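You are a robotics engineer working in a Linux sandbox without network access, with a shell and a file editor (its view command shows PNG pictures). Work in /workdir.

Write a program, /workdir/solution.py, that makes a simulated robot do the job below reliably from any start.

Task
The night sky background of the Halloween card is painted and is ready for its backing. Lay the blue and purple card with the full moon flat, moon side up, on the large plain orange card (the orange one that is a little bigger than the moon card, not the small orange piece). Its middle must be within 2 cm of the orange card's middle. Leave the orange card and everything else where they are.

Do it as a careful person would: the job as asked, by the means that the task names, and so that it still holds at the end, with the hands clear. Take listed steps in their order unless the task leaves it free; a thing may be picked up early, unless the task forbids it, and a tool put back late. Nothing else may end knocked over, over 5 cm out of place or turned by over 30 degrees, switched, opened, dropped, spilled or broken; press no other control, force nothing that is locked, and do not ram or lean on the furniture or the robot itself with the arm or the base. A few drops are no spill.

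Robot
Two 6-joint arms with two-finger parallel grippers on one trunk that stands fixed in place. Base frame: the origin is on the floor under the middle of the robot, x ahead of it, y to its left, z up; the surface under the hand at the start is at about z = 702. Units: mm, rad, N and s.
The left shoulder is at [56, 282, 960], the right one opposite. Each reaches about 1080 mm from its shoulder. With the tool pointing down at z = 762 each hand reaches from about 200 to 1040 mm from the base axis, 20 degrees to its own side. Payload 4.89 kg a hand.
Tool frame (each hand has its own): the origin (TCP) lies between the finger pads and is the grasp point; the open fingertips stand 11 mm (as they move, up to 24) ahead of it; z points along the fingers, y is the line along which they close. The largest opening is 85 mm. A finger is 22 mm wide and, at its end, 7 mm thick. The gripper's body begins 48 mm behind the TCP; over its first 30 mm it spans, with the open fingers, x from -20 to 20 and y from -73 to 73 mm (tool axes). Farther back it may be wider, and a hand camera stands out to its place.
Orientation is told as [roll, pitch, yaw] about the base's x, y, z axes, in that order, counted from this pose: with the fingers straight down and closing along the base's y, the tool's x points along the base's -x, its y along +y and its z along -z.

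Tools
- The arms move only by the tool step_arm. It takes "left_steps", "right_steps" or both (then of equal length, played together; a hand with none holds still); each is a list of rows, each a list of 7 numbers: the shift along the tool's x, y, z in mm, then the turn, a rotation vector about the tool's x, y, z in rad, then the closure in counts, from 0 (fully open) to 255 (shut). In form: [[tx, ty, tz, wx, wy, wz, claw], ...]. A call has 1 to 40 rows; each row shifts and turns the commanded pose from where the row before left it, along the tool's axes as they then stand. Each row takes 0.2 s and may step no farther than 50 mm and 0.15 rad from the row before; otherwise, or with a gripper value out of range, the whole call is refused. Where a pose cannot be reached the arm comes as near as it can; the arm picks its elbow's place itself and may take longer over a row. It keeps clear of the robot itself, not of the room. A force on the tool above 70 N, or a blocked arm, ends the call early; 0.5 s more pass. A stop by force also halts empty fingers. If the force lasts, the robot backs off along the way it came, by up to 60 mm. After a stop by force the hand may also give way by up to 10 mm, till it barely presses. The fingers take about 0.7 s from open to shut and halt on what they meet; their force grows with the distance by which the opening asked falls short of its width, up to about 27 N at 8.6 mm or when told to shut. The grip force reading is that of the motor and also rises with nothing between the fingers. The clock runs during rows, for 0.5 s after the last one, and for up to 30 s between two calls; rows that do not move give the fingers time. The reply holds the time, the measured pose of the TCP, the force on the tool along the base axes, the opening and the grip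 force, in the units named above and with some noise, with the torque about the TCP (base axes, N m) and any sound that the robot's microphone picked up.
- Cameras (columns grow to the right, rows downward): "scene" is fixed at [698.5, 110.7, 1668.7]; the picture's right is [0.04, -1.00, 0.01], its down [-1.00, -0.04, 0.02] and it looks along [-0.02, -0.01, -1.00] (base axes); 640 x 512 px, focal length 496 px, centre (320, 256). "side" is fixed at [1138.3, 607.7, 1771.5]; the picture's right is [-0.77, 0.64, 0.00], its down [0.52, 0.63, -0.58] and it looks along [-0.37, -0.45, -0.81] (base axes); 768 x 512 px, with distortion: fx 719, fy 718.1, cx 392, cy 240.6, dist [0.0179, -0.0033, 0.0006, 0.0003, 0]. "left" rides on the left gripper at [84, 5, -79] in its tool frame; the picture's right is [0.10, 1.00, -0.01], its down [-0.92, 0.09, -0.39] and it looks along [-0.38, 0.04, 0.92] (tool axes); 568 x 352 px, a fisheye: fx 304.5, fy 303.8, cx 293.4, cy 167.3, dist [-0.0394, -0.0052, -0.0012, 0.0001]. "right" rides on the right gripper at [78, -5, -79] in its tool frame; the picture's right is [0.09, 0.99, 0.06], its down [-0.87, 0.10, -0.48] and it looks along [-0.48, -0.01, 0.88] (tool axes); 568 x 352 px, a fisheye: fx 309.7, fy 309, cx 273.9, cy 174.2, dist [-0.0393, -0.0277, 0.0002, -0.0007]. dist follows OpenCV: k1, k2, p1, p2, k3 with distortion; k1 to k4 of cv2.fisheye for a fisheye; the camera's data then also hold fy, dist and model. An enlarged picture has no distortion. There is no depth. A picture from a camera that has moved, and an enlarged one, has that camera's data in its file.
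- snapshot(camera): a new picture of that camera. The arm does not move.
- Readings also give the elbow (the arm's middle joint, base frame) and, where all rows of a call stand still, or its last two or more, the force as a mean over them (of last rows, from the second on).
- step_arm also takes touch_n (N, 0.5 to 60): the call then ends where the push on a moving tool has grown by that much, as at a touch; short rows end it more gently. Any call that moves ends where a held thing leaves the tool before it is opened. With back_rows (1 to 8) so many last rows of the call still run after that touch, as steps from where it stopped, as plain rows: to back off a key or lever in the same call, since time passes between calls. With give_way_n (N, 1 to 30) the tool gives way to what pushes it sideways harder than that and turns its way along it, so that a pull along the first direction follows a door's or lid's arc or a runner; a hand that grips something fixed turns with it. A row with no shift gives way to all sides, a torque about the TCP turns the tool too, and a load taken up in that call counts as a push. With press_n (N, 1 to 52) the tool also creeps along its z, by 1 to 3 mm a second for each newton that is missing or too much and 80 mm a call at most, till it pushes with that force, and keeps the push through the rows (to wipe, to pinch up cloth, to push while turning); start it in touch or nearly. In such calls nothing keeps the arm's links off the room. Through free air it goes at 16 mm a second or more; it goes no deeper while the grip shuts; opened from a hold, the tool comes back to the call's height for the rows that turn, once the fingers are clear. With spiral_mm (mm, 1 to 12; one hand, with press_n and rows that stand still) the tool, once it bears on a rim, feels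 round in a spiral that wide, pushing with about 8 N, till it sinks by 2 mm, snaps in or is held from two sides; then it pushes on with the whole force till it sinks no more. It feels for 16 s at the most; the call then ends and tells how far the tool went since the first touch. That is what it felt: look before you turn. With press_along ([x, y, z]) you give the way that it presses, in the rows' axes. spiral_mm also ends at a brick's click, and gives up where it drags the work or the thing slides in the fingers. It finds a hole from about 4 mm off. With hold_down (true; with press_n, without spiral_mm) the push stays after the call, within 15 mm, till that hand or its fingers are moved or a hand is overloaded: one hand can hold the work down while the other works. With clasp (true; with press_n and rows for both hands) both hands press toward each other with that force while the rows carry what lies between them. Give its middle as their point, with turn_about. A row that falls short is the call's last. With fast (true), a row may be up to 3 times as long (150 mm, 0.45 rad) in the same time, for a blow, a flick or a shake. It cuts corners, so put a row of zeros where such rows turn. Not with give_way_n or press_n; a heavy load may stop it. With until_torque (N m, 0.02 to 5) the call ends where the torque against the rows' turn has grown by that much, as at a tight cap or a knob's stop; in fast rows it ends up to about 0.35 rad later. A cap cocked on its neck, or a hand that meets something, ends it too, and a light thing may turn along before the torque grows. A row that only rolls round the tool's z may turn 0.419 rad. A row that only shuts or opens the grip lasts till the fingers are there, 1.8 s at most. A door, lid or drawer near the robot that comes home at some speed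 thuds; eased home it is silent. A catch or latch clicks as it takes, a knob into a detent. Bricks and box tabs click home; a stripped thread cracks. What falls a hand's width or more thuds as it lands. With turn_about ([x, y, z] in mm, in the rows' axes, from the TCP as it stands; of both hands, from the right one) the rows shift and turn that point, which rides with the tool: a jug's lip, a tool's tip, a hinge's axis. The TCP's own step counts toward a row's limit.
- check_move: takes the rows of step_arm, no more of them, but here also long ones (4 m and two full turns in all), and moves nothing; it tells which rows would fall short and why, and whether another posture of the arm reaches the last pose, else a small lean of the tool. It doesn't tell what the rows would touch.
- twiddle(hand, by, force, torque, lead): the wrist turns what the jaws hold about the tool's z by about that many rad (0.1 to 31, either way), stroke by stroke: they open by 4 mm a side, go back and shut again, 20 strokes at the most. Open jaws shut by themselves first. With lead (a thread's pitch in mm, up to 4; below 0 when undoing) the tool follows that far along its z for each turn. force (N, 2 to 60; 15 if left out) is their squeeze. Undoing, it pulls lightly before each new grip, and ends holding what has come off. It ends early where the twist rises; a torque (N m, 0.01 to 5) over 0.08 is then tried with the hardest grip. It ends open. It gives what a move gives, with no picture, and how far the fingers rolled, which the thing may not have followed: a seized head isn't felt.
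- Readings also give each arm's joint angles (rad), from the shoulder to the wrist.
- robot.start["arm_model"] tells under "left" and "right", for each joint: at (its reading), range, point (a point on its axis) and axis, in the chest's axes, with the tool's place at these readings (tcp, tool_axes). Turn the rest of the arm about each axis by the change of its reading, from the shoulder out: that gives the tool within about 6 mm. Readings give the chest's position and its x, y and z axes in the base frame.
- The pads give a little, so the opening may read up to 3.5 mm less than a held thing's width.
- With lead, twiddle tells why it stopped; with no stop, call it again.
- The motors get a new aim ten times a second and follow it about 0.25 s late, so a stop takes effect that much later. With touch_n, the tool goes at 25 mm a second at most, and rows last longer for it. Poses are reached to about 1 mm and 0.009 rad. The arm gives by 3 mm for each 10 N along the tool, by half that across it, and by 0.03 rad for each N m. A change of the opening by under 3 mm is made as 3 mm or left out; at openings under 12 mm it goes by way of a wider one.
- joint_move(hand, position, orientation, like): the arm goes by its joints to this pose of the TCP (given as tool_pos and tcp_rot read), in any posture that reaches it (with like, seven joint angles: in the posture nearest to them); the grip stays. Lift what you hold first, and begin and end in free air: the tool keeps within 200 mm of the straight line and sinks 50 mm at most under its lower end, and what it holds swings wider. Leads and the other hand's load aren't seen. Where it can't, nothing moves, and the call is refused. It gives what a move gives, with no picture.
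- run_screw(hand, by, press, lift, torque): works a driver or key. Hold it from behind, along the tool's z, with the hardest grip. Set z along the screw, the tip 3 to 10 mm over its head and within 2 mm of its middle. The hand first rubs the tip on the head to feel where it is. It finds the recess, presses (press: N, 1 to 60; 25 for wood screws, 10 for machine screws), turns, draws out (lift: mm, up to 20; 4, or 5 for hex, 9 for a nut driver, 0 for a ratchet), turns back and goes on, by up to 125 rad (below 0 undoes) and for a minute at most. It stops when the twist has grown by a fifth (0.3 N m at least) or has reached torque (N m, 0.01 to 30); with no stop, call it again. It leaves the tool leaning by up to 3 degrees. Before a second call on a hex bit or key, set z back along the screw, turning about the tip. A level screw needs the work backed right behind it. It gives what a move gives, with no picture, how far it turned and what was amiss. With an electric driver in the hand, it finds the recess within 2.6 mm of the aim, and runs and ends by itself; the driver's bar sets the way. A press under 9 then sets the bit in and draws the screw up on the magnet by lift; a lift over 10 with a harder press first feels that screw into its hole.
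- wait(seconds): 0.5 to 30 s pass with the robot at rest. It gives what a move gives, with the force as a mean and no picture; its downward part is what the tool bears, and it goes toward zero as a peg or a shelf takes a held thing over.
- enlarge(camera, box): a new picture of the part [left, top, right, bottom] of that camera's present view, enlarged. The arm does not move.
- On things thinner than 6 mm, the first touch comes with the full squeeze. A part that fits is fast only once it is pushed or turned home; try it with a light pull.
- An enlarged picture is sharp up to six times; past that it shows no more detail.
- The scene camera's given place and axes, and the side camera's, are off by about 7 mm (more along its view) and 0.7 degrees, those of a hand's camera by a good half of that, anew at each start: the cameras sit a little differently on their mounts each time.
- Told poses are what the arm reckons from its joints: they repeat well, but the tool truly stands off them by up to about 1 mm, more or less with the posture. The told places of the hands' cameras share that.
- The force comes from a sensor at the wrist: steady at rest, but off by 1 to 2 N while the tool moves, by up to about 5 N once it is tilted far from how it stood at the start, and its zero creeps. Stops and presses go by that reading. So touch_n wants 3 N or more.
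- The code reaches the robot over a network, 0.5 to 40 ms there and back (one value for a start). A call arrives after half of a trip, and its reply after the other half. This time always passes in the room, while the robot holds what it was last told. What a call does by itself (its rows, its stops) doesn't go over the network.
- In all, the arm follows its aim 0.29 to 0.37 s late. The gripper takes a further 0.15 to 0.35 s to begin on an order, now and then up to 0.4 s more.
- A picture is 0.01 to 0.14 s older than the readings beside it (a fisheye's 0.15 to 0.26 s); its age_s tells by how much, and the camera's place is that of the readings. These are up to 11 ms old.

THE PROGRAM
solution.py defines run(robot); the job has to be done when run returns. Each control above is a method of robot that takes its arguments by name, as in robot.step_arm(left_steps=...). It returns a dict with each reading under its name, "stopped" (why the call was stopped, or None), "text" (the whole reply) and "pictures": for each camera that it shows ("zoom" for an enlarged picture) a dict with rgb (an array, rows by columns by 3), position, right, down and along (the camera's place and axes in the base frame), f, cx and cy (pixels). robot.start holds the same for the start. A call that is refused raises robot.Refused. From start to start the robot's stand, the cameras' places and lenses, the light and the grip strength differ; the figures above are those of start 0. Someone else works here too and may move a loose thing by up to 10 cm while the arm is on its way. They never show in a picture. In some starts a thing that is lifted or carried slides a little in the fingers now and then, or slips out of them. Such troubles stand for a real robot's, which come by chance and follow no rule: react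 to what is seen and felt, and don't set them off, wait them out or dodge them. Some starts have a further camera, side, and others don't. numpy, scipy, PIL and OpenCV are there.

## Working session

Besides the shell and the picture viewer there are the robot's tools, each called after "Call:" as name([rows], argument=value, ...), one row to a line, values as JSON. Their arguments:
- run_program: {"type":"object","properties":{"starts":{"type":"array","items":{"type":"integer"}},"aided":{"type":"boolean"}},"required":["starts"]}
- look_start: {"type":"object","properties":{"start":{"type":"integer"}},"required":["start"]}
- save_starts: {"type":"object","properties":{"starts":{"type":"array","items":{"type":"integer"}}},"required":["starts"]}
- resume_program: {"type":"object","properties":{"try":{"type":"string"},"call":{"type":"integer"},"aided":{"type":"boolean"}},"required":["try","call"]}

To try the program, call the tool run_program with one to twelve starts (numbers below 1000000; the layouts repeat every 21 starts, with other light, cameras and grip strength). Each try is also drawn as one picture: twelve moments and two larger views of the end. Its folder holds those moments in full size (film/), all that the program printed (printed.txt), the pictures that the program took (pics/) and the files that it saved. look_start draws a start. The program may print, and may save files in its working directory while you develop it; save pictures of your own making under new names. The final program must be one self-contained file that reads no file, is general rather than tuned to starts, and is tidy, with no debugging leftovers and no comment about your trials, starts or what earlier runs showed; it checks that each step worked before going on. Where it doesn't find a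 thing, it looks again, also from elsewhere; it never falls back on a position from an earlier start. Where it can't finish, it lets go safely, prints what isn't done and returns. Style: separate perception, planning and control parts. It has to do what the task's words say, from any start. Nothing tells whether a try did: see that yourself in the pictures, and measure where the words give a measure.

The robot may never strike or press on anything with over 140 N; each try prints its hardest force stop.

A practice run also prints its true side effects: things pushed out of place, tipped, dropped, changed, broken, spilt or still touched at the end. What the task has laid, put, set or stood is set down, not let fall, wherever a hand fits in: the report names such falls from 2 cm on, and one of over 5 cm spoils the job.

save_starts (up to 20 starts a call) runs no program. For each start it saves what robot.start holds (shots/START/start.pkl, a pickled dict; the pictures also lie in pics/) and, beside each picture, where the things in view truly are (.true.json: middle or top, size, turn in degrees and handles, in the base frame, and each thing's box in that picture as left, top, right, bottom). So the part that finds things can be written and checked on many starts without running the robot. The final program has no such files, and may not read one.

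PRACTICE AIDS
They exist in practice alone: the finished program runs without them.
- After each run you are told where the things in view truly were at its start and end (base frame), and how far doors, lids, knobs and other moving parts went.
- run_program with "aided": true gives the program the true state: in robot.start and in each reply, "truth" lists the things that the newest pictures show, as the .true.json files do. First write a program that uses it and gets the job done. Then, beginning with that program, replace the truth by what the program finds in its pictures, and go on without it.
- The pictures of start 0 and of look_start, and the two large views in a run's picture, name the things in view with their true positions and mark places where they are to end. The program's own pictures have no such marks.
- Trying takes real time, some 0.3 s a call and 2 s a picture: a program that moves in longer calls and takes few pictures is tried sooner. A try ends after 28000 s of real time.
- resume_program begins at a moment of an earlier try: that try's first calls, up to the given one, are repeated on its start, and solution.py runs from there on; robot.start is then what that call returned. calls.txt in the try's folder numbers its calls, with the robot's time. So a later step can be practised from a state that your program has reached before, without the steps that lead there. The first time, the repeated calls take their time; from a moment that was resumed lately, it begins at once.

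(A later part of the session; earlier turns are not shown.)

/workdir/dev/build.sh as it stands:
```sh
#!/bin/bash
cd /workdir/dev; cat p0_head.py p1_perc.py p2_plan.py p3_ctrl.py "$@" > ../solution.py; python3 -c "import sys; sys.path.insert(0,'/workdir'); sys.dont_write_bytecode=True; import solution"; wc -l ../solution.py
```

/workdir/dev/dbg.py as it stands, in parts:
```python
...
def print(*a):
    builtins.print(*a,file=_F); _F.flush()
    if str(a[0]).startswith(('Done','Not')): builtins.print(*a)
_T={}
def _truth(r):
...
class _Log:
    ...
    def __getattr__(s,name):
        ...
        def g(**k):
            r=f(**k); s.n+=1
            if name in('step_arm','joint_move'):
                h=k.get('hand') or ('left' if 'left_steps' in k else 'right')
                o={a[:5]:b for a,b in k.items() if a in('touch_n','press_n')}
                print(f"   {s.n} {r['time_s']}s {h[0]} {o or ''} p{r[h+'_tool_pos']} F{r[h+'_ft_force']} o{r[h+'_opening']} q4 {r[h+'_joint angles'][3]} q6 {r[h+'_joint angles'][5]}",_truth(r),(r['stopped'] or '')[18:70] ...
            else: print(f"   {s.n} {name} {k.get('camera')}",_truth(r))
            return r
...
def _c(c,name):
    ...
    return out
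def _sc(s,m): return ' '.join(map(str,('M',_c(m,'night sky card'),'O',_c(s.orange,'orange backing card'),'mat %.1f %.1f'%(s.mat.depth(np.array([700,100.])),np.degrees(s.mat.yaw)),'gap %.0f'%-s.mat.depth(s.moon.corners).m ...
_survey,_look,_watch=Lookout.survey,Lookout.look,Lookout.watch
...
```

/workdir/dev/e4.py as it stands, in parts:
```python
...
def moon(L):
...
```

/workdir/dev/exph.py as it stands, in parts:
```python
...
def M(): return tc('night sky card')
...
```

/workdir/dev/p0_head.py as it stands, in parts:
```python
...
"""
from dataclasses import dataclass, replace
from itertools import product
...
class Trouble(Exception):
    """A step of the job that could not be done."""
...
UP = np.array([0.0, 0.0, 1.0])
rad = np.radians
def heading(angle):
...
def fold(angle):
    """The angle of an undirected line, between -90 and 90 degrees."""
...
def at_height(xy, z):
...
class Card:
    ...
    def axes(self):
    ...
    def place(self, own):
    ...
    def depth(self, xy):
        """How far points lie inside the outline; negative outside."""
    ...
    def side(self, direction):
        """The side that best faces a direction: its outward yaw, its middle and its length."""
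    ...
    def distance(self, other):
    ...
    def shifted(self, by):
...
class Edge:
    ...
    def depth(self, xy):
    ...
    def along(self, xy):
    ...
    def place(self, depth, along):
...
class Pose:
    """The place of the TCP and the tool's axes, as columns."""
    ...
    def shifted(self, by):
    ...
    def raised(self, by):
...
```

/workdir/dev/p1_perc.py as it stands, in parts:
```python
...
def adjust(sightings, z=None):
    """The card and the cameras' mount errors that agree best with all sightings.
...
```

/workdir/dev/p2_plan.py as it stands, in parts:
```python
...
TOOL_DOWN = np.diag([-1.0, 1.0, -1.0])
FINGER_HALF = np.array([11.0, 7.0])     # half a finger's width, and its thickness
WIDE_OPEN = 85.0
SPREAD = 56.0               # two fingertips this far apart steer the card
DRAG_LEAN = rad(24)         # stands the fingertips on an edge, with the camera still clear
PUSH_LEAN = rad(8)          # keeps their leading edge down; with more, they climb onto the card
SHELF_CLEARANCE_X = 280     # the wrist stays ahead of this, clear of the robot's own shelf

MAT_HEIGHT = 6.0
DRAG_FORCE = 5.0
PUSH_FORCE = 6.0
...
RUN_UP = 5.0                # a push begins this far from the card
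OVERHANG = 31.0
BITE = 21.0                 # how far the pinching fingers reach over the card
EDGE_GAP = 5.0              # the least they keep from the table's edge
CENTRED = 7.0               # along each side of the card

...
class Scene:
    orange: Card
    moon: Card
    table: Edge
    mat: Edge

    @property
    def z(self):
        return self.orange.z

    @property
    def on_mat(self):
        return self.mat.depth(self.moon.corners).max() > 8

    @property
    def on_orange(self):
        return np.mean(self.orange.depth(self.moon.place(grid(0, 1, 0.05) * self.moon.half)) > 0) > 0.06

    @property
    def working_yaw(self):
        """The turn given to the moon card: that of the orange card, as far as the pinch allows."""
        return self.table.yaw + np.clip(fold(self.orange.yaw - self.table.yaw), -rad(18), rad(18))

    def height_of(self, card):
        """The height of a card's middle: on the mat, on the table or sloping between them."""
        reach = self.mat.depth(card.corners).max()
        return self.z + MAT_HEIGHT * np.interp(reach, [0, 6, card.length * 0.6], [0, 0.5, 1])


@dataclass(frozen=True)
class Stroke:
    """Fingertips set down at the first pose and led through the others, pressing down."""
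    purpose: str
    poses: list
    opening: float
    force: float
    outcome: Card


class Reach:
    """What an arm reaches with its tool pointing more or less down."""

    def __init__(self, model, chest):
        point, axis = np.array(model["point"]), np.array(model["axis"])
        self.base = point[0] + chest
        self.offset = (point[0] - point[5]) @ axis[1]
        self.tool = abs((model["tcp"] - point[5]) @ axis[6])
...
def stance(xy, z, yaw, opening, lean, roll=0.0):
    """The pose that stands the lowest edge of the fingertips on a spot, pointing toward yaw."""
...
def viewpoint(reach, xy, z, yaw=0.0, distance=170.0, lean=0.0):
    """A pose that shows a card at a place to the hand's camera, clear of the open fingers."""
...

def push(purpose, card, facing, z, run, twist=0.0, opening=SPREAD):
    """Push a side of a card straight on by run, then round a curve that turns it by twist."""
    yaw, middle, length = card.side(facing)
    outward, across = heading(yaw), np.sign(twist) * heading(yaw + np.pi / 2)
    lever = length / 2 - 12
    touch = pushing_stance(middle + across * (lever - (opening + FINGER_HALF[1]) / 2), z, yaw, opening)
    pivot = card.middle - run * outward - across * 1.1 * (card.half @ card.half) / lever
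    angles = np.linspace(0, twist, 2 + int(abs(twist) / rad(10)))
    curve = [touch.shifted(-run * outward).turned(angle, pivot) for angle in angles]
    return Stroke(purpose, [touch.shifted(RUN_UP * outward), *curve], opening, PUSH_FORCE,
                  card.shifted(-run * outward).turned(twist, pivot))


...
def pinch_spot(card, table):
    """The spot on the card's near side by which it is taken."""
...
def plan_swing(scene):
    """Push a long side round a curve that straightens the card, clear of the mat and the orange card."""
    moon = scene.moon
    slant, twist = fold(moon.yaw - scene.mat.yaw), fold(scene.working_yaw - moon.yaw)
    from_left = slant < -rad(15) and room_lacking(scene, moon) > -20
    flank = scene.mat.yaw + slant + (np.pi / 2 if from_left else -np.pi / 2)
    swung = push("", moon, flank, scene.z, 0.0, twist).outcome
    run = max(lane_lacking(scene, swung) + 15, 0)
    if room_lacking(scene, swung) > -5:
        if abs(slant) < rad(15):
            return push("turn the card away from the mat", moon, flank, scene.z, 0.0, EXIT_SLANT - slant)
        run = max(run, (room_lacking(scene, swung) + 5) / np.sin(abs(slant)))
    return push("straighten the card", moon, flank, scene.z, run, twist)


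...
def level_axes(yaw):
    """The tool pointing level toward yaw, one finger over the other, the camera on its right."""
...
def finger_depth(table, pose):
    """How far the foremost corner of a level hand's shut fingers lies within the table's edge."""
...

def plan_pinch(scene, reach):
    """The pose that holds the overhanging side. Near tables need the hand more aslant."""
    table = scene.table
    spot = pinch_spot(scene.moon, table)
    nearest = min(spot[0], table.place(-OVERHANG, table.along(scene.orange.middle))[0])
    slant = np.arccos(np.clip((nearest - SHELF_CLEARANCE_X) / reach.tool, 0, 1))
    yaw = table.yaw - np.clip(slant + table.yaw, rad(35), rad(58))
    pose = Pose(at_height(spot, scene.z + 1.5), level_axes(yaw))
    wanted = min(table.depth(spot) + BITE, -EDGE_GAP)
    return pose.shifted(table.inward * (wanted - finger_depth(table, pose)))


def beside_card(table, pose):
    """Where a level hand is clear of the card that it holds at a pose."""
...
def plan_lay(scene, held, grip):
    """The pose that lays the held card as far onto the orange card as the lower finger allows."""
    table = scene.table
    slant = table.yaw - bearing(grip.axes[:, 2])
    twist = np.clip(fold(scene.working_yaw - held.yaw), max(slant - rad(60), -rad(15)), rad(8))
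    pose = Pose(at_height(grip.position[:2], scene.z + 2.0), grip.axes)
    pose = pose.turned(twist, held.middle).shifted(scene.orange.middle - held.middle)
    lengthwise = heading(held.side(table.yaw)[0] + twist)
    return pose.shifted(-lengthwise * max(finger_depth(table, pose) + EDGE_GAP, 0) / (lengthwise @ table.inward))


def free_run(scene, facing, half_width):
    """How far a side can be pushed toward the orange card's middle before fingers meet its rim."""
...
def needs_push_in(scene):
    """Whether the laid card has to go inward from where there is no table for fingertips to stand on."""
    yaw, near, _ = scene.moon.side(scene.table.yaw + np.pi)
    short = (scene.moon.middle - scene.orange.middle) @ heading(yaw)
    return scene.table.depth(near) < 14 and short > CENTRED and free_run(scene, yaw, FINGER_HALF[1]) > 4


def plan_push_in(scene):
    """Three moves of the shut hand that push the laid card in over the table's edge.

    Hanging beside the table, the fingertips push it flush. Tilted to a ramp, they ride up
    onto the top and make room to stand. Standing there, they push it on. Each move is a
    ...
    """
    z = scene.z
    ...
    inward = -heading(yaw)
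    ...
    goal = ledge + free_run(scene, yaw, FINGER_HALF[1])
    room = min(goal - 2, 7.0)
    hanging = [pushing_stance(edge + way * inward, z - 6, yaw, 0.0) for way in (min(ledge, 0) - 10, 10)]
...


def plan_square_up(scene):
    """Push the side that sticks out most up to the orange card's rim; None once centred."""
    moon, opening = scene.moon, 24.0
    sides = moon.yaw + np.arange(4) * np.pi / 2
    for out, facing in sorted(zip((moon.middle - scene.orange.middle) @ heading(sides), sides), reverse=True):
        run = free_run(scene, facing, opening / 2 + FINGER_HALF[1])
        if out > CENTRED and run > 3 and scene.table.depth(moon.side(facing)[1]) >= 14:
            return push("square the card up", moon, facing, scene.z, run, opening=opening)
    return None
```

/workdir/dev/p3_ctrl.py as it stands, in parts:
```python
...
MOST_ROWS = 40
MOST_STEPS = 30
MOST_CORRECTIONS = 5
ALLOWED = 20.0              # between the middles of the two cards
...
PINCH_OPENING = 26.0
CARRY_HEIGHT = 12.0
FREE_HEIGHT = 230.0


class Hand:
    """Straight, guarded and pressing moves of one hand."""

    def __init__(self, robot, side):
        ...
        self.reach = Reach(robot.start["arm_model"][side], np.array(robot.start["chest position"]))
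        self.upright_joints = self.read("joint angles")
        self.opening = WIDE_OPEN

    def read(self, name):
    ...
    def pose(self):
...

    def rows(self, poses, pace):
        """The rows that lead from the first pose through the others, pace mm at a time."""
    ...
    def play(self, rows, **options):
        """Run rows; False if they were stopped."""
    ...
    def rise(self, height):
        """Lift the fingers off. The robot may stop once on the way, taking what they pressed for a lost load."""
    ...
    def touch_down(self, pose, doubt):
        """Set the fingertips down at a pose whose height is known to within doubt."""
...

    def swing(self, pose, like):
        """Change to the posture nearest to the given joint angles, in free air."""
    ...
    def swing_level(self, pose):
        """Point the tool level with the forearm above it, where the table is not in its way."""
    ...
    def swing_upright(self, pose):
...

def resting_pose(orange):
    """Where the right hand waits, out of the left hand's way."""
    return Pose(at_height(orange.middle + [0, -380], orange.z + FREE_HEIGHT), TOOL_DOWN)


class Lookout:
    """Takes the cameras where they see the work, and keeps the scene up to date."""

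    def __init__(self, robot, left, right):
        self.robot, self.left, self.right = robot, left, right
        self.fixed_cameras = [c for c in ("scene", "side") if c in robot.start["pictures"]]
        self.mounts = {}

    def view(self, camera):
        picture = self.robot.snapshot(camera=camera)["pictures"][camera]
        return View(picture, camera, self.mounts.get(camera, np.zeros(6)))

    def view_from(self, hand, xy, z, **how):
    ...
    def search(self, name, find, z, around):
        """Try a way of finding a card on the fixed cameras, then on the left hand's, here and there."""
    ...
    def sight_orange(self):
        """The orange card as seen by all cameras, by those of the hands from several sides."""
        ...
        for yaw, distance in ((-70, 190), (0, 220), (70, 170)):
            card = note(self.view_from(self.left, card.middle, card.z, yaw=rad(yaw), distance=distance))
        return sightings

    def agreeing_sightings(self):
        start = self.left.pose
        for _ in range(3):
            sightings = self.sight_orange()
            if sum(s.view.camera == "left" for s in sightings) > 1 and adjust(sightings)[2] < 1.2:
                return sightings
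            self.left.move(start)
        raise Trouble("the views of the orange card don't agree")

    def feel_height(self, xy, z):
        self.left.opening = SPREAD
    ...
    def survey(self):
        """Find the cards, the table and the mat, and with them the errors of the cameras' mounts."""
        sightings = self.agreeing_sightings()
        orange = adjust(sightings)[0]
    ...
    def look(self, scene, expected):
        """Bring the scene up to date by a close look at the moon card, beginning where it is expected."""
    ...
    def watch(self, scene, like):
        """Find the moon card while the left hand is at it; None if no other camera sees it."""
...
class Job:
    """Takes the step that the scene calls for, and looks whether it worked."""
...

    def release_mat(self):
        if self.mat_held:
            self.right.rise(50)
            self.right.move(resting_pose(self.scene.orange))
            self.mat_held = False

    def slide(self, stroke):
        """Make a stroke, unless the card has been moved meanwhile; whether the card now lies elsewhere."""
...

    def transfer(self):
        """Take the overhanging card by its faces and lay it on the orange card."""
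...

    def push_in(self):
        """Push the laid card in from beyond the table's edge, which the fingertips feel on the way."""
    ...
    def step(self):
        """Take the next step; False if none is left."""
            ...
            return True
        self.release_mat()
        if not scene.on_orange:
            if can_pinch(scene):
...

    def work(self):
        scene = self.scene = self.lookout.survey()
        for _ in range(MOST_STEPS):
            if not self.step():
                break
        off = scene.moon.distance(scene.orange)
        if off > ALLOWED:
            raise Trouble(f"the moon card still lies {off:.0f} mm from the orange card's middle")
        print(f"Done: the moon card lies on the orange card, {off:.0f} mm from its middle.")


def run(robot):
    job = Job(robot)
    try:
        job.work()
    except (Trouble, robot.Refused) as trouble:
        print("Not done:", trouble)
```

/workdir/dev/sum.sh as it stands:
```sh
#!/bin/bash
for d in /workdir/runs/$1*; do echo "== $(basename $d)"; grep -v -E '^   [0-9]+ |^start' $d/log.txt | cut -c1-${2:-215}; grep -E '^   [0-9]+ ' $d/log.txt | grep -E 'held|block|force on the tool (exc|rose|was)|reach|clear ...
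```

```bash
cd /workdir/dev; ./sum.sh 012 150 | sed -E 's/O \[[^]]*\] y[^ ]* /O /'; tail -4 ../runs/012_start0/log.txt | cut -c1-200;  tail -7 ../runs/012_start12/log.txt | cut -c1-200
```

```text
== 012_start0
  SURVEY M [956.3 228.6] y60.2 err[0.3 0.6] 0 O err[0.2 1. ] -0 mat -115.1 2.4 gap -225 tab 75.5 2.3 size [132.1 102.5] [137.6 107
Step: drag the card to the mat's edge
Not done: the left hand did not get through: stopped in row 2 (right hand): the held thing left the tool; the commanded pose is now the measured one
   30 43.2s l  p[944.3, 228.5, 844.3] F[0.0, -0.4, -0.3] o56.4 q4 0.661 q6 1.571  M[957, 229, 708] y60 t0 [707, 708] O[640, -33] y-7 gh[973, -6] right hand): the held thing left the tool; the comma
== 012_start11
  SURVEY M [1042.9  174.6] y11.4 err[ 1.9 -0.4] -1 O err[ 1.6 -0.9] -0 mat -185.5 4.6 gap -241 tab 86.5 4.6 size [145.8 113.4] [1
Step: drag the card nearer
  LOOK M [1132.2  147.5] y11.6 err[ 3.2 -0.5] -0 O err[ 1.6 -0.9] -0 mat -185.5 4.6 gap -328 dev [ 89.3 -27.1] 0
Step: drag the card nearer
  LOOK M [1009.   121.3] y11.7 err[ 2.  -0.7] -0 O err[ 1.6 -0.9] -0 mat -185.4 4.7 gap -203 dev [0.5 0.4] 0
Step: drag the card nearer
  LOOK M [958.6 110.6] y11.6 err[ 1.6 -0.4] -0 O err[ 1.6 -0.9] -0 mat -186.1 4.8 gap -152 dev [-0.5 -0.1] -0
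Step: drag the card to the mat's edge
  LOOK M [925.7 102.8] y39.1 err[ 1.7 -0.2] 0 O err[ 1.6 -0.9] -0 mat -185.2 4.7 gap -132 dev [-0.8 -0.9] -1
Step: drag the card off the mat
  LOOK M [772.   90.2] y39.3 err[1.  1.2] 0 O err[ 1.6 -0.9] -0 mat -184.7 4.7 gap 22 dev [-14.1  -1. ] 0
Step: straighten the card
  LOOK M [742.9 166.3] y7.7 err[ 0.9 -0.7] -0 O err[ 1.6 -0.9] -0 mat -184.8 4.7 gap 61 dev [ 4.3 -0.3] -0
Step: push the card over the table's edge
  LOOK M [644.8 154.6] y7.2 err[1.8 1.6] 0 O err[ 1.6 -0.9] -0 mat -184.8 4.7 gap 160 dev [2.3 1.9] -1
Step: lay the card on the orange card
  WATCH M [643.2 155.8] y7.3 err[0.2 2.8] 0 O err[ 1.6 -0.9] -0 mat -184.8 4.7 gap 160
  WATCH M [ 666.5 -110.8] y7.7 err[0.5 1.2] -0 O err[ 1.6 -0.9] -0 mat -184.8 4.7 gap 160
  LOOK M [ 669.7 -112.1] y8.4 err[1.7 0.9] 0 O err[2.5 0.3] -0 mat -184.8 4.7 gap 156 dev [0.8 1.3] 1
Step: push the card in from the table's edge
  LOOK M [ 702.3 -107.5] y8.5 err[ 1.3 -0.5] -1 O err[2.3 0.9] -0 mat -184.8 4.7 gap 123 dev [-5.2 -2.8] 0
Step: push the card in from the table's edge
  LOOK M [ 708.1 -105.4] y8.7 err[1.1 0.6] -0 O err[2.3 0.9] -0 mat -184.8 4.7 gap 117 dev [-4.2 -2.3] 0
Done: the moon card lies on the orange card, 5 mm from its middle.
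== 012_start12
  SURVEY M [924.7 143.8] y44.6 err[ 0.7 -1.2] 1 O err[ 0.  -1.2] 0 mat -84.6 6.0 gap -226 tab 79.5 6.0 size [129.8 100.8] [135. 
Step: drag the card to the mat's edge
  LOOK M [967.2 177. ] y44.8 err[ 0.2 -1. ] -0 O err[ 0.  -1.2] 0 mat -84.6 6.0 gap -271 dev [42.5 33.2] 0
Step: drag the card to the mat's edge
  LOOK M [828.1  75.5] y41.1 err[ 0.1 -1.5] 0 O err[ 0.  -1.2] 0 mat -85.1 6.1 gap -122 dev [ 0.4 -0.7] 0
Step: drag the card off the mat
  LOOK M [701.9  60.5] y40.8 err[-0.1 -1.5] -0 O err[ 0.  -1.2] 0 mat -87.0 6.1 gap 7 dev [ 2.8 -1.3] -0
Step: straighten the card
  LOOK M [673.6 158. ] y-2.3 err[ 0.6 -1. ] 1 O err[ 0.  -1.2] 0 mat -86.9 6.1 gap 35 dev [ 5.7 -1.2] 1
Step: push the card over the table's edge
  LOOK M [559.1 163.8] y-2.7 err[ 0.1 -1.2] 0 O err[ 0.  -1.2] 0 mat -86.9 6.1 gap 148 dev [2.  1.1] 0
Step: lay the card on the orange card
Not done: the left hand did not get through: out of reach
   52 82.8s r  p[826.2, -160.0, 825.3] F[0.2, 0.2, -0.5] o53.2 q4 1.056 q6 1.569  M[702, 62, 762] y41 t0 [762, 762] O[637, -123] y-3 gh[955, -85] right hand): the held thing left the tool; the comma
== 012_start20
  SURVEY M [905.4 157.3] y21.5 err[-0.6 -0.7] -1 O err[-0.1  0.3] -0 mat -32.9 -3.1 gap -261 tab 87.1 -3.0 size [148.7 115.5] [155
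Step: drag the card to the mat's edge
  LOOK M [777.7 108.6] y31.9 err[-0.3 -0.4] -0 O err[-0.1  0.3] -0 mat -33.0 -3.1 gap -138 dev [4.2 1. ] 0
Step: drag the card off the mat
  LOOK M [638.1 117.6] y32.5 err[ 0.1 -0.4] -0 O err[-0.1  0.3] -0 mat -33.0 -3.1 gap 2 dev [6.3 1.1] 1
Step: straighten the card
  LOOK M [626.9 146.6] y20.7 err[-0.1 -0.4] -0 O err[-0.1  0.3] -0 mat -32.2 -3.2 gap 16 dev [ 10.  -23.2] 9
Step: straighten the card
  LOOK M [619.7 177.1] y11.6 err[-0.3 -0.9] -0 O err[-0.1  0.3] -0 mat -32.2 -3.2 gap 30 dev [ 2.7 -1. ] -0
Step: push the card over the table's edge
  LOOK M [615.6 176.5] y11.8 err[-0.4 -0.5] -0 O err[-0.1  0.3] -0 mat -32.3 -3.2 gap 34 dev [122.2  25.2] 0
Step: push the card over the table's edge
  LOOK M [542.9 162.8] y11.5 err[-0.1 -0.2] -1 O err[-0.1  0.3] -0 mat -32.3 -3.2 gap 106 dev [49.5 11.8] -0
Step: push the card over the table's edge
  LOOK M [492.9 151.9] y11.1 err[-0.1 -1.1] 0 O err[-0.1  0.3] -0 mat -32.3 -3.2 gap 156 dev [-0.5 -0.8] -0
Step: lay the card on the orange card
  WATCH M [493.8 152.5] y11.3 err[ 0.8 -0.5] 0 O err[-0.1  0.3] -0 mat -32.3 -3.2 gap 156
  WATCH M [485.1 -92.9] y11.4 err[-0.9  1.1] -1 O err[-0.1  0.3] -0 mat -32.3 -3.2 gap 156
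  LOOK M [485.9 -94.6] y12.0 err[-0.1 -0.6] 0 O err[-1.  0.] -0 mat -32.3 -3.2 gap 148 dev [-0.1  1.6] 1
Step: push the card in from the table's edge
  LOOK M [512.7 -88.6] y11.9 err[-0.3 -0.6] -0 O err[-1.  0.] -0 mat -32.3 -3.2 gap 122 dev [-6.2 -1.7] -0
Done: the moon card lies on the orange card, 6 mm from its middle.
   29 42.1s r {'press': 20.0} p[838.1, -68.4, 726.6] F[0.1, 0.0, 20.3] o56.4 q4 0.862 q6 1.569  M[957, 228, 708] y60 t0 [707, 708] O[640, -33] y-7 gh[973, -6] 
Step: drag the card to the mat's edge
   30 43.2s l  p[944.3, 228.5, 844.3] F[0.0, -0.4, -0.3] o56.4 q4 0.661 q6 1.571  M[957, 229, 708] y60 t0 [707, 708] O[640, -33] y-7 gh[973, -6] right hand): the held thing left the tool; the comma
Not done: the left hand did not get through: stopped in row 2 (right hand): the held thing left the tool; the commanded pose is now the measured one
   69 119.1s l  p[530.2, 191.0, 994.1] F[-0.3, -0.1, -0.2] o26.3 q4 1.85 q6 1.574  M[559, 165, 762] y-3 t0 [762, 762] O[637, -123] y-3 
   70 122.8s l  p[530.1, 191.2, 994.2] F[-0.9, 1.6, -0.9] o26.3 q4 2.442 q6 -0.979  M[559, 165, 762] y-3 t0 [762, 762] O[637, -123] y-3 
   71 126.6s r  p[640.5, -160.0, 1007.9] F[-0.1, 0.2, -0.3] o56.0 q4 1.573 q6 1.309  M[559, 165, 762] y-3 t0 [762, 762] O[637, -123] y-3 gh[955, -85] 
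   72 128.3s l  p[469.4, 254.6, 853.4] F[-1.0, 1.9, -0.9] o26.3 q4 2.772 q6 -0.583  M[559, 165, 762] y-3 t0 [762, 762] O[637, -123] y-3 gh[955, -85] 
   73 132.0s l {'touch': 8} p[469.8, 254.4, 786.5] F[-1.5, 1.9, -0.5] o26.3 q4 2.73 q6 -0.586  M[559, 165, 762] y-3 t0 [762, 762] O[637, -123] y-3 gh[955, -85] 
   74 132.8s l  p[469.8, 254.4, 786.5] F[-1.7, 1.8, -0.4] o26.3 q4 2.73 q6 -0.586  M[559, 165, 762] y-3 t0 [762, 762] O[637, -123] y-3 gh[955, -85] 
Not done: the left hand did not get through: out of reach
```

```bash
cd /workdir/dev; cat > x4.py <<'E'
def experiment(rb,L,R):
    import re
    L.opening=26
    first=True
    for z in (700,760,830,900):
        for sl in (30,45,58):
            out=[]
            for y in (-200,0,150,250,350,450):
                a=Pose(np.array([640.,y,z]),level_axes(-rad(sl)))
                p=L.pose
                row=[*((a.position-p.position)@p.axes).tolist(),*Rotation.from_matrix(p.axes.T@a.axes).as_rotvec().tolist(),177]
                rows=[row]+[[*(np.array([-8.,0,0])@a.axes).tolist(),0,0,0,177]]*38
                r=rb.check_move(left_steps=rows)
                if first and y==250: print({k:v for k,v in r.items() if k not in('truth','pictures')}); first=False
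                m=re.search(r'rows? (\d+)',r['text'])
                out.append(640-8*(int(m.group(1))-2) if m else None)
            print(z,sl,out)
E
./build.sh exph.py x4.py
```

```text
1245 ../solution.py
```

Call:
resume_program(try="012_start12", call=70, aided=true)

```text
start 12: the program ran to its end; ended at 124 s after 73 calls; force stops 0; side effects: none; picture: runs/013_start12/film.png
truly, at the start (base frame, mm): night sky card middle [924.0, 145.0, 768.0], turned -46.0 degrees; orange backing card middle [637.0, -123.0, 762.0], turned -93.0 degrees; white card blank middle [798.0, 385.0, 762.0], turned -75.0 degrees; black cardstock strip middle [842.0, -344.0, 762.0], its own corners [[824.0, -295.0, 762.0], [840.0, -396.0, 762.0], [861.0, -393.0, 762.0], [840.0, -292.0, 762.0]], 100% lying open; black card blank middle [865.0, 397.0, 762.0], turned -109.0 degrees; black cardstock sheet middle [875.0, -339.0, 762.0], its own corners [[840.0, -292.0, 762.0], [861.0, -393.0, 762.0], [905.0, -386.0, 762.0], [889.0, -284.0, 762.0]], 100% lying open; circle punch lever middle [895.0, -436.0, 816.0], turned to -0.0 degrees (shut 0.0, open 7.0); punch ram middle [878.0, -439.0, 795.0], slid to -0.0 (shut 0.0, open 9.0); purple ink pad lid middle [904.0, -193.0, 782.0], turned -58.0 degrees; purple ink pad middle [904.0, -193.0, 775.0], turned -58.0 degrees; orange card blank middle [937.0, 398.0, 762.0], turned -75.0 degrees; circle punch middle [896.0, -436.0, 793.0], turned -79.0 degrees; clear cutting plate middle [914.0, 546.0, 801.0], turned -84.0 degrees; white pencil middle [951.0, -163.0, 771.0], turned 141.0 degrees; die cutting machine crank middle [800.0, 647.0, 884.0], turned to -0.0 degrees (shut 0.0, open 360.0); glue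 tape runner middle [989.0, -340.0, 770.0], turned 66.0 degrees
truly, at the end (base frame, mm): night sky card middle [559.0, 165.0, 762.0], turned -93.0 degrees; orange backing card middle [637.0, -123.0, 762.0], turned -93.0 degrees; punch ram middle [878.0, -439.0, 795.0], slid to -0.0 (shut 0.0, open 9.0); circle punch lever middle [895.0, -436.0, 816.0], turned to -0.0 degrees (shut 0.0, open 7.0); yellow card strip middle [883.0, -561.0, 762.0], turned -81.0 degrees; black cardstock strip middle [842.0, -344.0, 762.0], its own corners [[824.0, -295.0, 762.0], [840.0, -396.0, 762.0], [861.0, -393.0, 762.0], [840.0, -292.0, 762.0]], 100% lying open; circle punch middle [896.0, -436.0, 793.0], turned -79.0 degrees; silver card strip middle [889.0, -614.0, 762.0], turned -88.0 degrees; black cardstock sheet middle [875.0, -339.0, 762.0], its own corners [[840.0, -292.0, 762.0], [861.0, -393.0, 762.0], [905.0, -386.0, 762.0], [889.0, -284.0, 762.0]], 100% lying open; white card blank middle [798.0, 385.0, 762.0], turned -75.0 degrees; glue tape runner middle [989.0, -340.0, 770.0], turned 66.0 degrees
truly, parts that move: circle punch lever turns from 0 (shut) to 7 (open) degrees: -0 at the start, -0 to -0 on the way, -0 at the end; punch ram slides from 0 (shut) to 9 (open) mm: -0 at the start, -0 to -0 on the way, -0 at the end; die cutting machine crank turns from 0 (shut) to 360 (open) degrees: -0 at the start, -0 to -0 on the way, -0 at the end
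{'stopped': None, 'text': "left hand would fall short: row 21, 22, 23, 24, 25, 26, 27, 28, 29, 30, 31, 32, 33, 34, 35, 36, 37, 38, 39 (row 21: the arm would meet the robot's body; short by 8.0 mm and 0.0 rad; no clear posture reaches the last pose from here)", 'left hand would fall short': "row 21, 22, 23, 24, 25, 26, 27, 28, 29, 30, 31, 32, 33, 34, 35, 36, 37, 38, 39 (row 21: the arm would meet the robot's body; short by 8.0 mm and 0.0 rad; no clear posture reaches the last pose from here)"}
700 30 [424, 424, 424, 488, 520, 472]
700 45 [384, 384, 424, 472, 480, 360]
700 58 [None, None, 400, 440, 416, None]
760 30 [440, 440, 440, 472, 496, 424]
760 45 [400, 400, 424, 448, 448, None]
760 58 [352, 352, 392, 416, 368, None]
830 30 [424, 424, 424, 464, 464, 392]
830 45 [384, 384, 408, 432, 400, None]
830 58 [None, None, 376, 384, None, None]
900 30 [None, None, 392, 456, 456, 408]
900 45 [None, None, 400, 424, 400, 392]
900 58 [None, None, 368, 376, 392, 344]
```

```bash
cd /workdir/dev; grep -n -B2 "Step: push the card over" ../runs/012_start20/log.txt | cut -c1-100 | head -3;  grep -A5 "Step: push the card over" ../runs/012_start20/log.txt | cut -c1-140 | grep press; grep -A14 "Step: push the card in" ../runs/012_start11/log.txt | cut -c1-170 | grep -E 'touch|press'
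cat > x5.py <<'E'
def experiment(rb,L,R):
    z=825.6; k=0
    for lean,pace,force in ((8,3,6),(4,6,6),(4,3,6),(8,6,3),(8,6,12),(4,6,3),(2,6,6),(4,6,12),(4,3,3),(8,3,3)):
        m=M(); facing=0.0 if m.middle[0]>575 else np.pi
        yaw,rear,_=m.side(facing); dist=min(70,m.middle[0]-545 if facing==0 else 612-m.middle[0])
        L.opening=SPREAD
        ps=[stance(p,z,fold(yaw),SPREAD,rad(lean)*np.cos(facing)) for p in (rear+4*heading(yaw),rear-dist*heading(yaw))]
        L.touch_down(ps[0],6); p0=L.pose.position
        down = (-UP @ L.pose.axes).tolist()
        ps=[p.raised(p0[2]-p.position[2]) for p in ps]
        L.play(L.rows([L.pose]*4+ps,pace),press_n=force,press_along=down)
        print(f'lean {lean} pace {pace} F {force} dir {facing:.0f} moved {M().distance(m):.0f} of {dist:.0f}',L.read('ft_force'))
        L.rise(30)
E
./build.sh exph.py x5.py
```

```text
69-   60 snapshot left  M[620, 178, 826] y12 t0 [826, 826] O[520, -87] y12
70-  LOOK M [619.7 177.1] y11.6 err[-0.3 -0.9] -0 O [519.9 -86.7] y11.7 err[-0.1  0.3] -0 mat -32.2 
71:Step: push the card over the table's edge
   64 114.2s l {'press': 6.0} p[572.9, 182.3, 846.5] F[2.5, 0.8, 3.9] o56.4 q4 2.021 q6 1.63  M[616, 177, 826] y12 t0 [825, 826] O[520, -87]
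   73 130.1s l {'press': 6.0} p[578.5, 154.6, 846.7] F[2.4, 0.6, 3.5] o56.4 q4 1.965 q6 1.637  M[543, 163, 826] y12 t0 [826, 826] O[520, -87
   82 143.1s l {'press': 6.0} p[574.5, 169.5, 846.3] F[1.4, -0.5, 5.6] o56.4 q4 1.995 q6 1.632  M[494, 153, 826] y11 t0 [826, 826] O[520, -8
   103 192.5s l {'touch': 8} p[580.8, -126.0, 917.4] F[-0.8, -0.3, 0.6] o0.0 q4 1.112 q6 1.478  M[668, -113, 898] y8 t0 [897, 898] O[705, -105] y8 
   104 196.0s l {'touch': 4} p[610.6, -120.8, 916.7] F[-1.2, -0.7, 0.1] o0.0 q4 1.019 q6 1.475  M[691, -110, 898] y8 t0 [897, 898] O[705, -105] y8 (left hand): the force 
   107 202.5s l {'touch': 25} p[624.9, -117.8, 923.4] F[-2.4, 0.2, 1.6] o0.0 q4 1.361 q6 1.876  M[698, -108, 899] y9 t1 [897, 901] O[710, -104] y8 gh[1068, -86] 
   110 207.4s l {'touch': 3.5} p[615.0, -119.6, 922.3] F[-0.9, 0.2, 1.2] o0.0 q4 1.007 q6 1.478  M[698, -108, 898] y9 t0 [897, 898] O[710, -104] y8 left hand): the force 
   111 209.2s l {'press': 6.0} p[621.2, -119.9, 922.3] F[-3.1, -0.1, 3.9] o0.0 q4 0.976 q6 1.484  M[701, -107, 898] y9 t0 [897, 898] O[710, -104] y8 
   116 215.9s l {'touch': 8} p[603.3, -121.6, 917.7] F[-0.6, -0.3, 0.6] o0.0 q4 1.042 q6 1.477  M[701, -107, 898] y9 t0 [897, 898] O[710, -104] y8 
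   117 217.6s l {'touch': 4} p[610.5, -121.1, 916.8] F[-1.7, -0.3, 0.4] o0.0 q4 1.018 q6 1.477  M[701, -107, 898] y9 t0 [897, 898] O[710, -104] y8 left hand): the force o
   120 224.1s l {'touch': 25} p[624.7, -119.2, 923.5] F[-3.2, 1.3, 1.7] o0.0 q4 1.356 q6 1.88  M[701, -107, 898] y9 t0 [897, 898] O[710, -104] y8 gh[1068, -86] 
   123 229.0s l {'touch': 3.5} p[613.9, -120.8, 922.1] F[-1.1, -0.3, 1.1] o0.0 q4 1.002 q6 1.478  M[701, -107, 898] y9 t0 [897, 898] O[710, -104] y8 left hand): the force
   124 231.0s l {'press': 6.0} p[627.0, -118.4, 922.1] F[-1.3, -0.8, 4.4] o0.0 q4 0.967 q6 1.48  M[707, -106, 898] y9 t0 [897, 898] O[710, -104] y8 gh[1068, -86] 
1241 ../solution.py
```

Call:
resume_program(try="012_start20", call=60, aided=true)

```text
start 20: the program ran to its end; ended at 205 s after 42 calls; force stops 0; side effects: none; picture: runs/014_start20/film.png
truly, at the start (base frame, mm): night sky card middle [906.0, 158.0, 832.0], turned -68.0 degrees; orange backing card middle [520.0, -87.0, 826.0], turned -78.0 degrees; black cardstock strip middle [721.0, -388.0, 826.0], its own corners [[709.0, -328.0, 826.0], [709.0, -448.0, 826.0], [734.0, -448.0, 826.0], [728.0, -328.0, 826.0]], 100% lying open; purple ink pad lid middle [820.0, -226.0, 847.0], turned -67.0 degrees; purple ink pad middle [820.0, -226.0, 839.0], turned -67.0 degrees; black cardstock sheet middle [760.0, -388.0, 826.0], its own corners [[729.0, -328.0, 826.0], [735.0, -448.0, 826.0], [786.0, -448.0, 826.0], [786.0, -328.0, 826.0]], 100% lying open; white card blank middle [809.0, 456.0, 826.0], turned -79.0 degrees; white pencil middle [879.0, -200.0, 836.0], turned 133.0 degrees
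truly, at the end (base frame, mm): night sky card middle [547.0, 163.0, 826.0], turned -78.0 degrees; orange backing card middle [520.0, -87.0, 826.0], turned -78.0 degrees; punch ram middle [756.0, -529.0, 861.0], slid to -0.0 (shut 0.0, open 9.0); circle punch lever middle [776.0, -532.0, 884.0], turned to -0.0 degrees (shut 0.0, open 7.0); black cardstock strip middle [721.0, -388.0, 826.0], its own corners [[709.0, -328.0, 826.0], [709.0, -448.0, 826.0], [734.0, -448.0, 826.0], [728.0, -328.0, 826.0]], 100% lying open; glass craft board middle [919.0, 32.0, 829.0], turned -93.0 degrees; white card blank middle [809.0, 456.0, 826.0], turned -79.0 degrees; black cardstock sheet middle [760.0, -388.0, 826.0], its own corners [[729.0, -328.0, 826.0], [735.0, -448.0, 826.0], [786.0, -448.0, 826.0], [786.0, -328.0, 826.0]], 100% lying open; circle punch middle [777.0, -532.0, 859.0], turned -97.0 degrees; yellow card strip middle [730.0, -644.0, 826.0], turned -90.0 degrees; fine paint brush middle [935.0, -34.0, 836.0], turned 29.0 degrees; black card blank middle [886.0, 452.0, 826.0], turned -82.0 degrees; paper pumpkin middle [922.0, -65.0, 832.0], turned -93.0 degrees; silver card strip middle [727.0, -706.0, 826.0], turned -97.0 degrees; paper ghost middle [896.0, -112.0, 832.0], turned -93.0 degrees; paper skeleton middle [958.0, -84.0, 832.0], turned -93.0 degrees
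truly, parts that move: punch ram slides from 0 (shut) to 9 (open) mm: -0 at the start, -0 to -0 on the way, -0 at the end; circle punch lever turns from 0 (shut) to 7 (open) degrees: -0 at the start, -0 to -0 on the way, -0 at the end
lean 8 pace 3 F 6 dir 0 moved 67 of 70 [2.7 0.1 6.7]
lean 4 pace 6 F 6 dir 3 moved 58 of 58 [-2.  -0.8  6.7]
lean 4 pace 3 F 6 dir 0 moved 66 of 66 [1.3 0.2 4.8]
lean 8 pace 6 F 3 dir 3 moved 15 of 65 [-2.1 -0.5  2.4]
lean 8 pace 6 F 12 dir 3 moved 49 of 50 [-2.9 -0.3 12.1]
lean 4 pace 6 F 3 dir 0 moved 65 of 65 [ 1.9 -0.5  3.9]
lean 2 pace 6 F 6 dir 3 moved 66 of 66 [-1.3 -0.7  5.4]
lean 4 pace 6 F 12 dir 0 moved 63 of 66 [ 4.5  0.4 13.7]
lean 4 pace 3 F 3 dir 3 moved 62 of 64 [-1.2 -0.3  3.2]
lean 8 pace 3 F 3 dir 0 moved 63 of 64 [0.  0.3 0.2]
```

```bash
cd /workdir/dev; python3 - <<'E'
def rep(s,a,b):
    assert s.count(a)==1,(s.count(a),a)
    return s.replace(a,b)
s=open('p2_plan.py').read()
s=rep(s,"PUSH_LEAN = rad(8) ","PUSH_LEAN = rad(4) ")
s=rep(s,"SHELF_CLEARANCE_X = 280     # the wrist stays ahead of this, clear of the robot's own shelf\n","")
s=rep(s,"OVERHANG = 31.0\n","LEDGE = 9.0                 # what pushing fingertips need between the card and the table's edge\nOVERHANG = 31.0\n")
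s=rep(s,'''def plan_pinch(scene, reach):
    """The pose that holds the overhanging side. Near tables need the hand more aslant."""
    table = scene.table
    spot = pinch_spot(scene.moon, table)
    nearest = min(spot[0], table.place(-OVERHANG, table.along(scene.orange.middle))[0])
    slant = np.arccos(np.clip((nearest - SHELF_CLEARANCE_X) / reach.tool, 0, 1))
    yaw = table.yaw - np.clip(slant + table.yaw, rad(35), rad(58))
    pose = Pose(at_height(spot, scene.z + 1.5), level_axes(yaw))
    wanted = min(table.depth(spot) + BITE, -EDGE_GAP)
    return pose.shifted(table.inward * (wanted - finger_depth(table, pose)))
''','''def pinches(scene):
    """Poses that hold the overhanging side, ever more aslant to keep the wrist off the robot's body."""
    table = scene.table
    spot = pinch_spot(scene.moon, table)
    wanted = min(table.depth(spot) + BITE, -EDGE_GAP)
    for slant in np.linspace(*PINCH_SLANTS, 6):
        pose = Pose(at_height(spot, scene.z + 1.5), level_axes(table.yaw - slant))
        yield pose.shifted(table.inward * (wanted - finger_depth(table, pose)))
''')
s=rep(s,"CENTRED = 7.0 ","PINCH_SLANTS = rad([40, 70])    # of the level hand against the table's edge, least and most\nCENTRED = 7.0 ")
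s=rep(s,"max(slant - rad(60), -rad(15)), rad(8))","max(slant - PINCH_SLANTS[1], -rad(20)), rad(5))")
s=rep(s,"return scene.table.depth(near) < 14 and","return scene.table.depth(near) < LEDGE and")
s=rep(s,"room = min(goal - 2, 7.0)","room = min(goal - 2, 6.0)")
s=rep(s,'''    moon, opening = scene.moon, 24.0
''','''    moon = scene.moon
''')
s=rep(s,'''        run = free_run(scene, facing, opening / 2 + FINGER_HALF[1])
        if out > CENTRED and run > 3 and scene.table.depth(moon.side(facing)[1]) >= 14:
''','''        opening = 30.0 if out > 25 else 0.0
        run = free_run(scene, facing, opening / 2 + FINGER_HALF[1])
        if out > CENTRED and run > 3 and scene.table.depth(moon.side(facing)[1]) >= LEDGE:
''')
open('p2_plan.py','w').write(s)

s=open('p3_ctrl.py').read()
a=s.index("    def rows(self, poses, pace):"); b=s.index("    def swing(self, pose, like):")
s=s[:a]+'''    @property
    def is_level(self):
        return self.read("joint angles")[5] * self.upright_joints[5] < 0

    def steps(self, path):
        """The rows that lead from each pose of a path to the next, as the robot takes them."""
        claw = round(255 * (1 - self.opening / WIDE_OPEN))
        return {f"{self.side}_steps": [[*((b.position - a.position) @ a.axes).tolist(), *a.spin_to(b).tolist(), claw]
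                                       for a, b in zip(path, path[1:])]}

    def can_follow(self, *poses):
        reply = self.robot.check_move(**self.steps(subdivided([self.pose, *poses], 60.0)))
        return f"{self.side} hand would fall short" not in reply

    def follow(self, poses, pace, loaded=False, **options):
        """Go through poses, pace mm a row; False if stopped.

        The robot also stops for a lost load where fingers have merely pressed on
        something. Unless the hand is loaded, it then goes on.
        """
        path = subdivided([self.pose, *poses], pace)
        while len(path) > 1:
            part = path[:MOST_ROWS + 1]
            self.reply = self.robot.step_arm(**self.steps(part), **options)
            if not self.reply["stopped"]:
                path = path[MOST_ROWS:]
            elif "left the tool" in self.reply["stopped"] and not loaded:
                here = self.pose
                passed = np.argmin([np.linalg.norm(pose.position - here.position) for pose in part[:-1]])
                path = subdivided([here, *path[passed + 1:]], pace)
            else:
                return False
        return True

    def try_move(self, *poses, pace=40.0, **options):
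        """Go through poses in straight lines; whether the last one was reached."""
        return self.follow(poses, pace, **options) and np.linalg.norm(self.pose.position - poses[-1].position) < 6

    def move(self, *poses, pace=40.0):
        if not self.try_move(*poses, pace=pace):
            raise Trouble(f"the {self.side} hand did not get through: {self.reply['stopped'] or 'out of reach'}")

    def settle_at(self, pose):
        """Go to a pose and come to rest, so that a picture shows the view from there."""
        self.move(*[pose] * REST_ROWS)

    def feel(self, *poses, pace=5.0, force=8, **options):
        """A slow move that ends at a light touch; whether it got through."""
        return self.try_move(*poses, pace=pace, touch_n=force, **options)

    def rise(self, height):
        self.move(self.pose.raised(height), pace=25.0)

    def grip(self, opening):
        self.opening = opening
        self.follow([self.pose] * REST_ROWS, 1.0)

    def touch_down(self, pose, doubt):
        """Set the fingertips down at a pose whose height is known to within doubt."""
        self.move(pose.raised(doubt + 30), pose.raised(doubt + 5))
        if self.follow([pose.raised(doubt), pose.raised(-doubt)], 2.0, touch_n=3.5):
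            raise Trouble("the fingertips met no surface where one was seen")

    def press_through(self, poses, force, **options):
        """Lead the fingertips from where they stand along the poses, pressing down."""
        here = self.pose
        poses = [here] * REST_ROWS + [pose.raised(here.position[2] - poses[0].position[2]) for pose in poses]
        return self.follow(poses, 4.5, press_n=force, press_along=(-UP @ here.axes).tolist(), **options)

    def hold_down(self, force):
        if not self.press_through([self.pose] * REST_ROWS, force, hold_down=True):
            raise Trouble(f"the {self.side} hand could not press down: {self.reply['stopped']}")

'''+s[b:]
s=rep(s,"MOST_STEPS = 30\n","REST_ROWS = 4               # rows that stand still, for the arm and the fingers to catch up\nMOST_ATTEMPTS = 3\nMOST_STEPS = 24\n")
s=rep(s,'''

class Hand:''','''

def subdivided(poses, pace):
    """The straight path through poses, in steps of at most pace mm and a turn to match."""
    path = poses[:1]
    for a, b in zip(poses, poses[1:]):
        shift, spin = b.position - a.position, a.spin_to(b)
        count = int(max(np.linalg.norm(shift) / pace, np.linalg.norm(spin) / min(pace / 100, 0.14))) + 1
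        path += [Pose(a.position + part * shift, a.axes @ Rotation.from_rotvec(part * spin).as_matrix())
                 for part in np.arange(1, count + 1) / count]
    return path


class Hand:''')
a=s.index("    def transfer(self):"); b=s.index("    def push_in(self):")
s=s[:a]+'''    def choose_pinch(self):
        """The first pinch for which the level hand gets through the whole transfer with room to spare."""
        table = self.scene.table
        for pinch in pinches(self.scene):
            lay = plan_lay(self.scene, self.scene.moon, pinch)
            before, after = (beside_card(table, pose).shifted(-8 * table.inward) for pose in (pinch, lay))
            if self.left.can_follow(before.raised(90), before, pinch, lay, after, after.raised(100)):
                return pinch
        return pinch

    def transfer(self):
        """Take the overhanging card by its faces and lay it on the orange card."""
        print("Step: lay the card on the orange card")
        scene, hand = self.scene, self.left
        hand.opening = PINCH_OPENING
        aloft = Pose(swinging_place(scene), level_axes(scene.table.yaw - PINCH_SLANTS.mean()))
        hand.move(Pose(aloft.position, TOOL_DOWN))
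        hand.swing_level(aloft)
        pinch = self.choose_pinch()
        beside = beside_card(scene.table, pinch)
        self.right.settle_at(watching_pose(scene, self.right.reach))
        hand.move(beside.raised(90))
        if not hand.feel(beside):
            raise Trouble("the left hand did not get down beside the table")
        seen = self.lookout.watch(scene, scene.moon)
        if (seen is None or seen.distance(scene.moon) < 15) and hand.feel(pinch):
            hand.grip(0.0)
            self.carry(pinch)
            hand.grip(PINCH_OPENING)
            beside = beside_card(scene.table, hand.pose)
            scene.moon = scene.moon.shifted((hand.pose.position - pinch.position)[:2])
        hand.move(beside, pace=15.0)
        self.stand_back()
        self.lookout.look(scene, scene.moon)

    def carry(self, pinch):
        """Carry the pinched card low along the table's edge and set it down; stop if it slips out."""
        scene, hand = self.scene, self.left
        lay = plan_lay(scene, scene.moon, pinch)
        if not hand.try_move(pinch.raised(CARRY_HEIGHT), lay.raised(CARRY_HEIGHT), pace=12.0, loaded=True):
            return
        carried = scene.moon.shifted((lay.position - pinch.position)[:2])
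        held = self.lookout.watch(scene, replace(carried, z=hand.pose.position[2]))
        if held and held.depth(hand.pose.position) > -25:
            lay = plan_lay(scene, held, hand.pose)
        hand.feel(lay.raised(CARRY_HEIGHT), lay, loaded=True)

    def stand_back(self):
        """Take both hands up from the work, pointing down."""
        scene = self.scene
        for hand in (self.left, self.right):
            if hand.pose.position[2] < scene.z + 70:
                hand.rise(100 if hand.is_level else 40)
        self.mat_held = False
        self.right.move(resting_pose(scene.orange))
        if self.left.is_level:
            self.left.move(Pose(swinging_place(scene), self.left.pose.axes))
            self.left.swing_upright(Pose(swinging_place(scene), TOOL_DOWN))

    def let_go(self):
        """Give up whatever the hands are at. A pinched card is never more than a finger above the table."""
        if self.left.is_level and self.left.pose.position[2] < self.scene.z + 2 * CARRY_HEIGHT:
            self.left.grip(PINCH_OPENING)
            self.left.feel(self.left.pose.shifted(90 * self.scene.table.leftward))
        self.stand_back()

'''+s[b:]
s=rep(s,'''    def release_mat(self):
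        if self.mat_held:
            self.right.rise(50)
            self.right.move(resting_pose(self.scene.orange))
            self.mat_held = False

''','')
s=rep(s,"        self.release_mat()\n","        if self.mat_held:\n            self.stand_back()\n")
s=rep(s,'''def resting_pose(orange):
    """Where the right hand waits, out of the left hand's way."""
    return Pose(at_height(orange.middle + [0, -380], orange.z + FREE_HEIGHT), TOOL_DOWN)


''','')
s=rep(s,"FREE_HEIGHT = 230.0\n","")
a=s.index("    def work(self):")
s=s[:a]+'''    def work(self):
        """One attempt at the job, from wherever things stand."""
        if self.scene:
            self.lookout.look(self.scene, self.scene.moon)
        else:
            self.scene = self.lookout.survey()
        self.corrections = 0
        for _ in range(MOST_STEPS):
            if not self.step():
                break
        off = self.scene.moon.distance(self.scene.orange)
        if off > ALLOWED:
            raise Trouble(f"the moon card still lies {off:.0f} mm from the orange card's middle")
        print(f"Done: the moon card lies on the orange card, {off:.0f} mm from its middle.")


def run(robot):
    job = Job(robot)
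    for _ in range(MOST_ATTEMPTS):
        try:
            job.work()
            return
        except (Trouble, robot.Refused) as trouble:
            print("Trouble:", trouble)
            with suppress(Trouble, robot.Refused):
                job.let_go()
    print("Not done: the moon card has not been laid on the middle of the orange card.")
'''
s=rep(s,'''        if self.left.is_level and self.left.pose.position[2] < self.scene.z + 2 * CARRY_HEIGHT:
''','''        if self.scene is None:
            self.left.move(self.left.home)
            return
        if self.left.is_level and self.left.pose.position[2] < self.scene.z + 2 * CARRY_HEIGHT:
''')
s=rep(s,'''        self.upright_joints = self.read("joint angles")
''','''        self.home, self.upright_joints = self.pose, self.read("joint angles")
''')
s=rep(s,'''    def agreeing_sightings(self):
        start = self.left.pose
        for _ in range(3):
            sightings = self.sight_orange()
            if sum(s.view.camera == "left" for s in sightings) > 1 and adjust(sightings)[2] < 1.2:
                return sightings
            self.left.move(start)
        raise Trouble("the views of the orange card don't agree")

''','')
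s=rep(s,'''yaw=rad(yaw), distance=distance))
        return sightings
''','''yaw=rad(yaw), distance=distance))
        if sum(s.view.camera == "left" for s in sightings) < 2 or adjust(sightings)[2] > 1.2:
            raise Trouble("the views of the orange card don't agree")
        return sightings
''')
s=rep(s,"self.agreeing_sightings()","self.sight_orange()")
open('p3_ctrl.py','w').write(s)

s=open('p2_plan.py').read()
s=rep(s,"MAT_HEIGHT = 6.0\n","FREE_HEIGHT = 230.0\nMAT_HEIGHT = 6.0\n")
s=rep(s,'''def push(purpose''','''def resting_pose(orange):
    """Where the right hand waits, out of the left hand's way."""
    return Pose(at_height(orange.middle + [0, -380], orange.z + FREE_HEIGHT), TOOL_DOWN)


def watching_pose(scene, reach):
    """Where the right hand's camera sees both cards while the left hand carries one."""
    watched = scene.orange.middle + 50 * scene.table.leftward
    return viewpoint(reach, watched, scene.z, scene.table.yaw + np.pi / 2, 260.0, rad(15))


def swinging_place(scene):
    """Where the left hand has room to change between pointing down and pointing level."""
    return at_height(scene.table.place(30.0, scene.table.along(scene.orange.middle) + 220), scene.z + FREE_HEIGHT)


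def push(purpose''')
open('p2_plan.py','w').write(s)
s=open('p0_head.py').read()
s=rep(s,"from dataclasses","from contextlib import suppress\nfrom dataclasses")
s=s.rstrip('\n')+'''

    def spin_to(self, other):
        """The rotation vector, in the tool's own axes, that turns it into another pose."""
        return Rotation.from_matrix(self.axes.T @ other.axes).as_rotvec()


'''
open('p0_head.py','w').write(s)
s=open('dbg.py').read()
s=rep(s,"('Done','Not')","('Done','Not','Trouble')")
s=rep(s,'''{k.get('camera')}",_truth(r))''','''{k.get('camera') or r['text'][:150]}",_truth(r))''')
s=rep(s,'''q6 {r[h+'_joint angles'][5]}"''','''RF{r['right_ft_force'][2]}"''')
s=rep(s,"_c(s.orange,'orange backing card')","_c(s.orange,'orange backing card').split('err')[-1]")
open('dbg.py','w').write(s)
E
cat > sum.sh <<'E'
#!/usr/bin/env python3
import sys,glob,re
for d in sorted(glob.glob('/workdir/runs/'+sys.argv[1]+'*')):
    print('==',d.split('/')[-1]); step=''
    for l in open(d+'/log.txt'):
        l=re.sub(r'\s+',' ',l.strip()).replace('[ ','[').replace(' ]',']')
        if l.startswith('Step'): step=l[6:].replace('the card ','').replace('the ','')[:18]
        elif l.startswith(('LOOK','WATCH','SURVEY')):
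            l=re.sub(r'\.\d?(?!\d)','',l) if len(sys.argv)<3 else l
            print(' ',step if l[0]=='L' else l[0],re.sub(r'^\w+ M ','',l).split(' size')[0])
        elif l.startswith(('Done','Not','Trouble')): print(' ',l[:200] if l[0]!='D' else l[-25:])
        elif re.search('held|block|fall short|above|exceed',l): print('   !',l.split(' ')[0],l[-60:] if 'short' not in l else l[14:130])
E
./build.sh dbg.py; rm -f log.txt
```

```text
1310 ../solution.py
```

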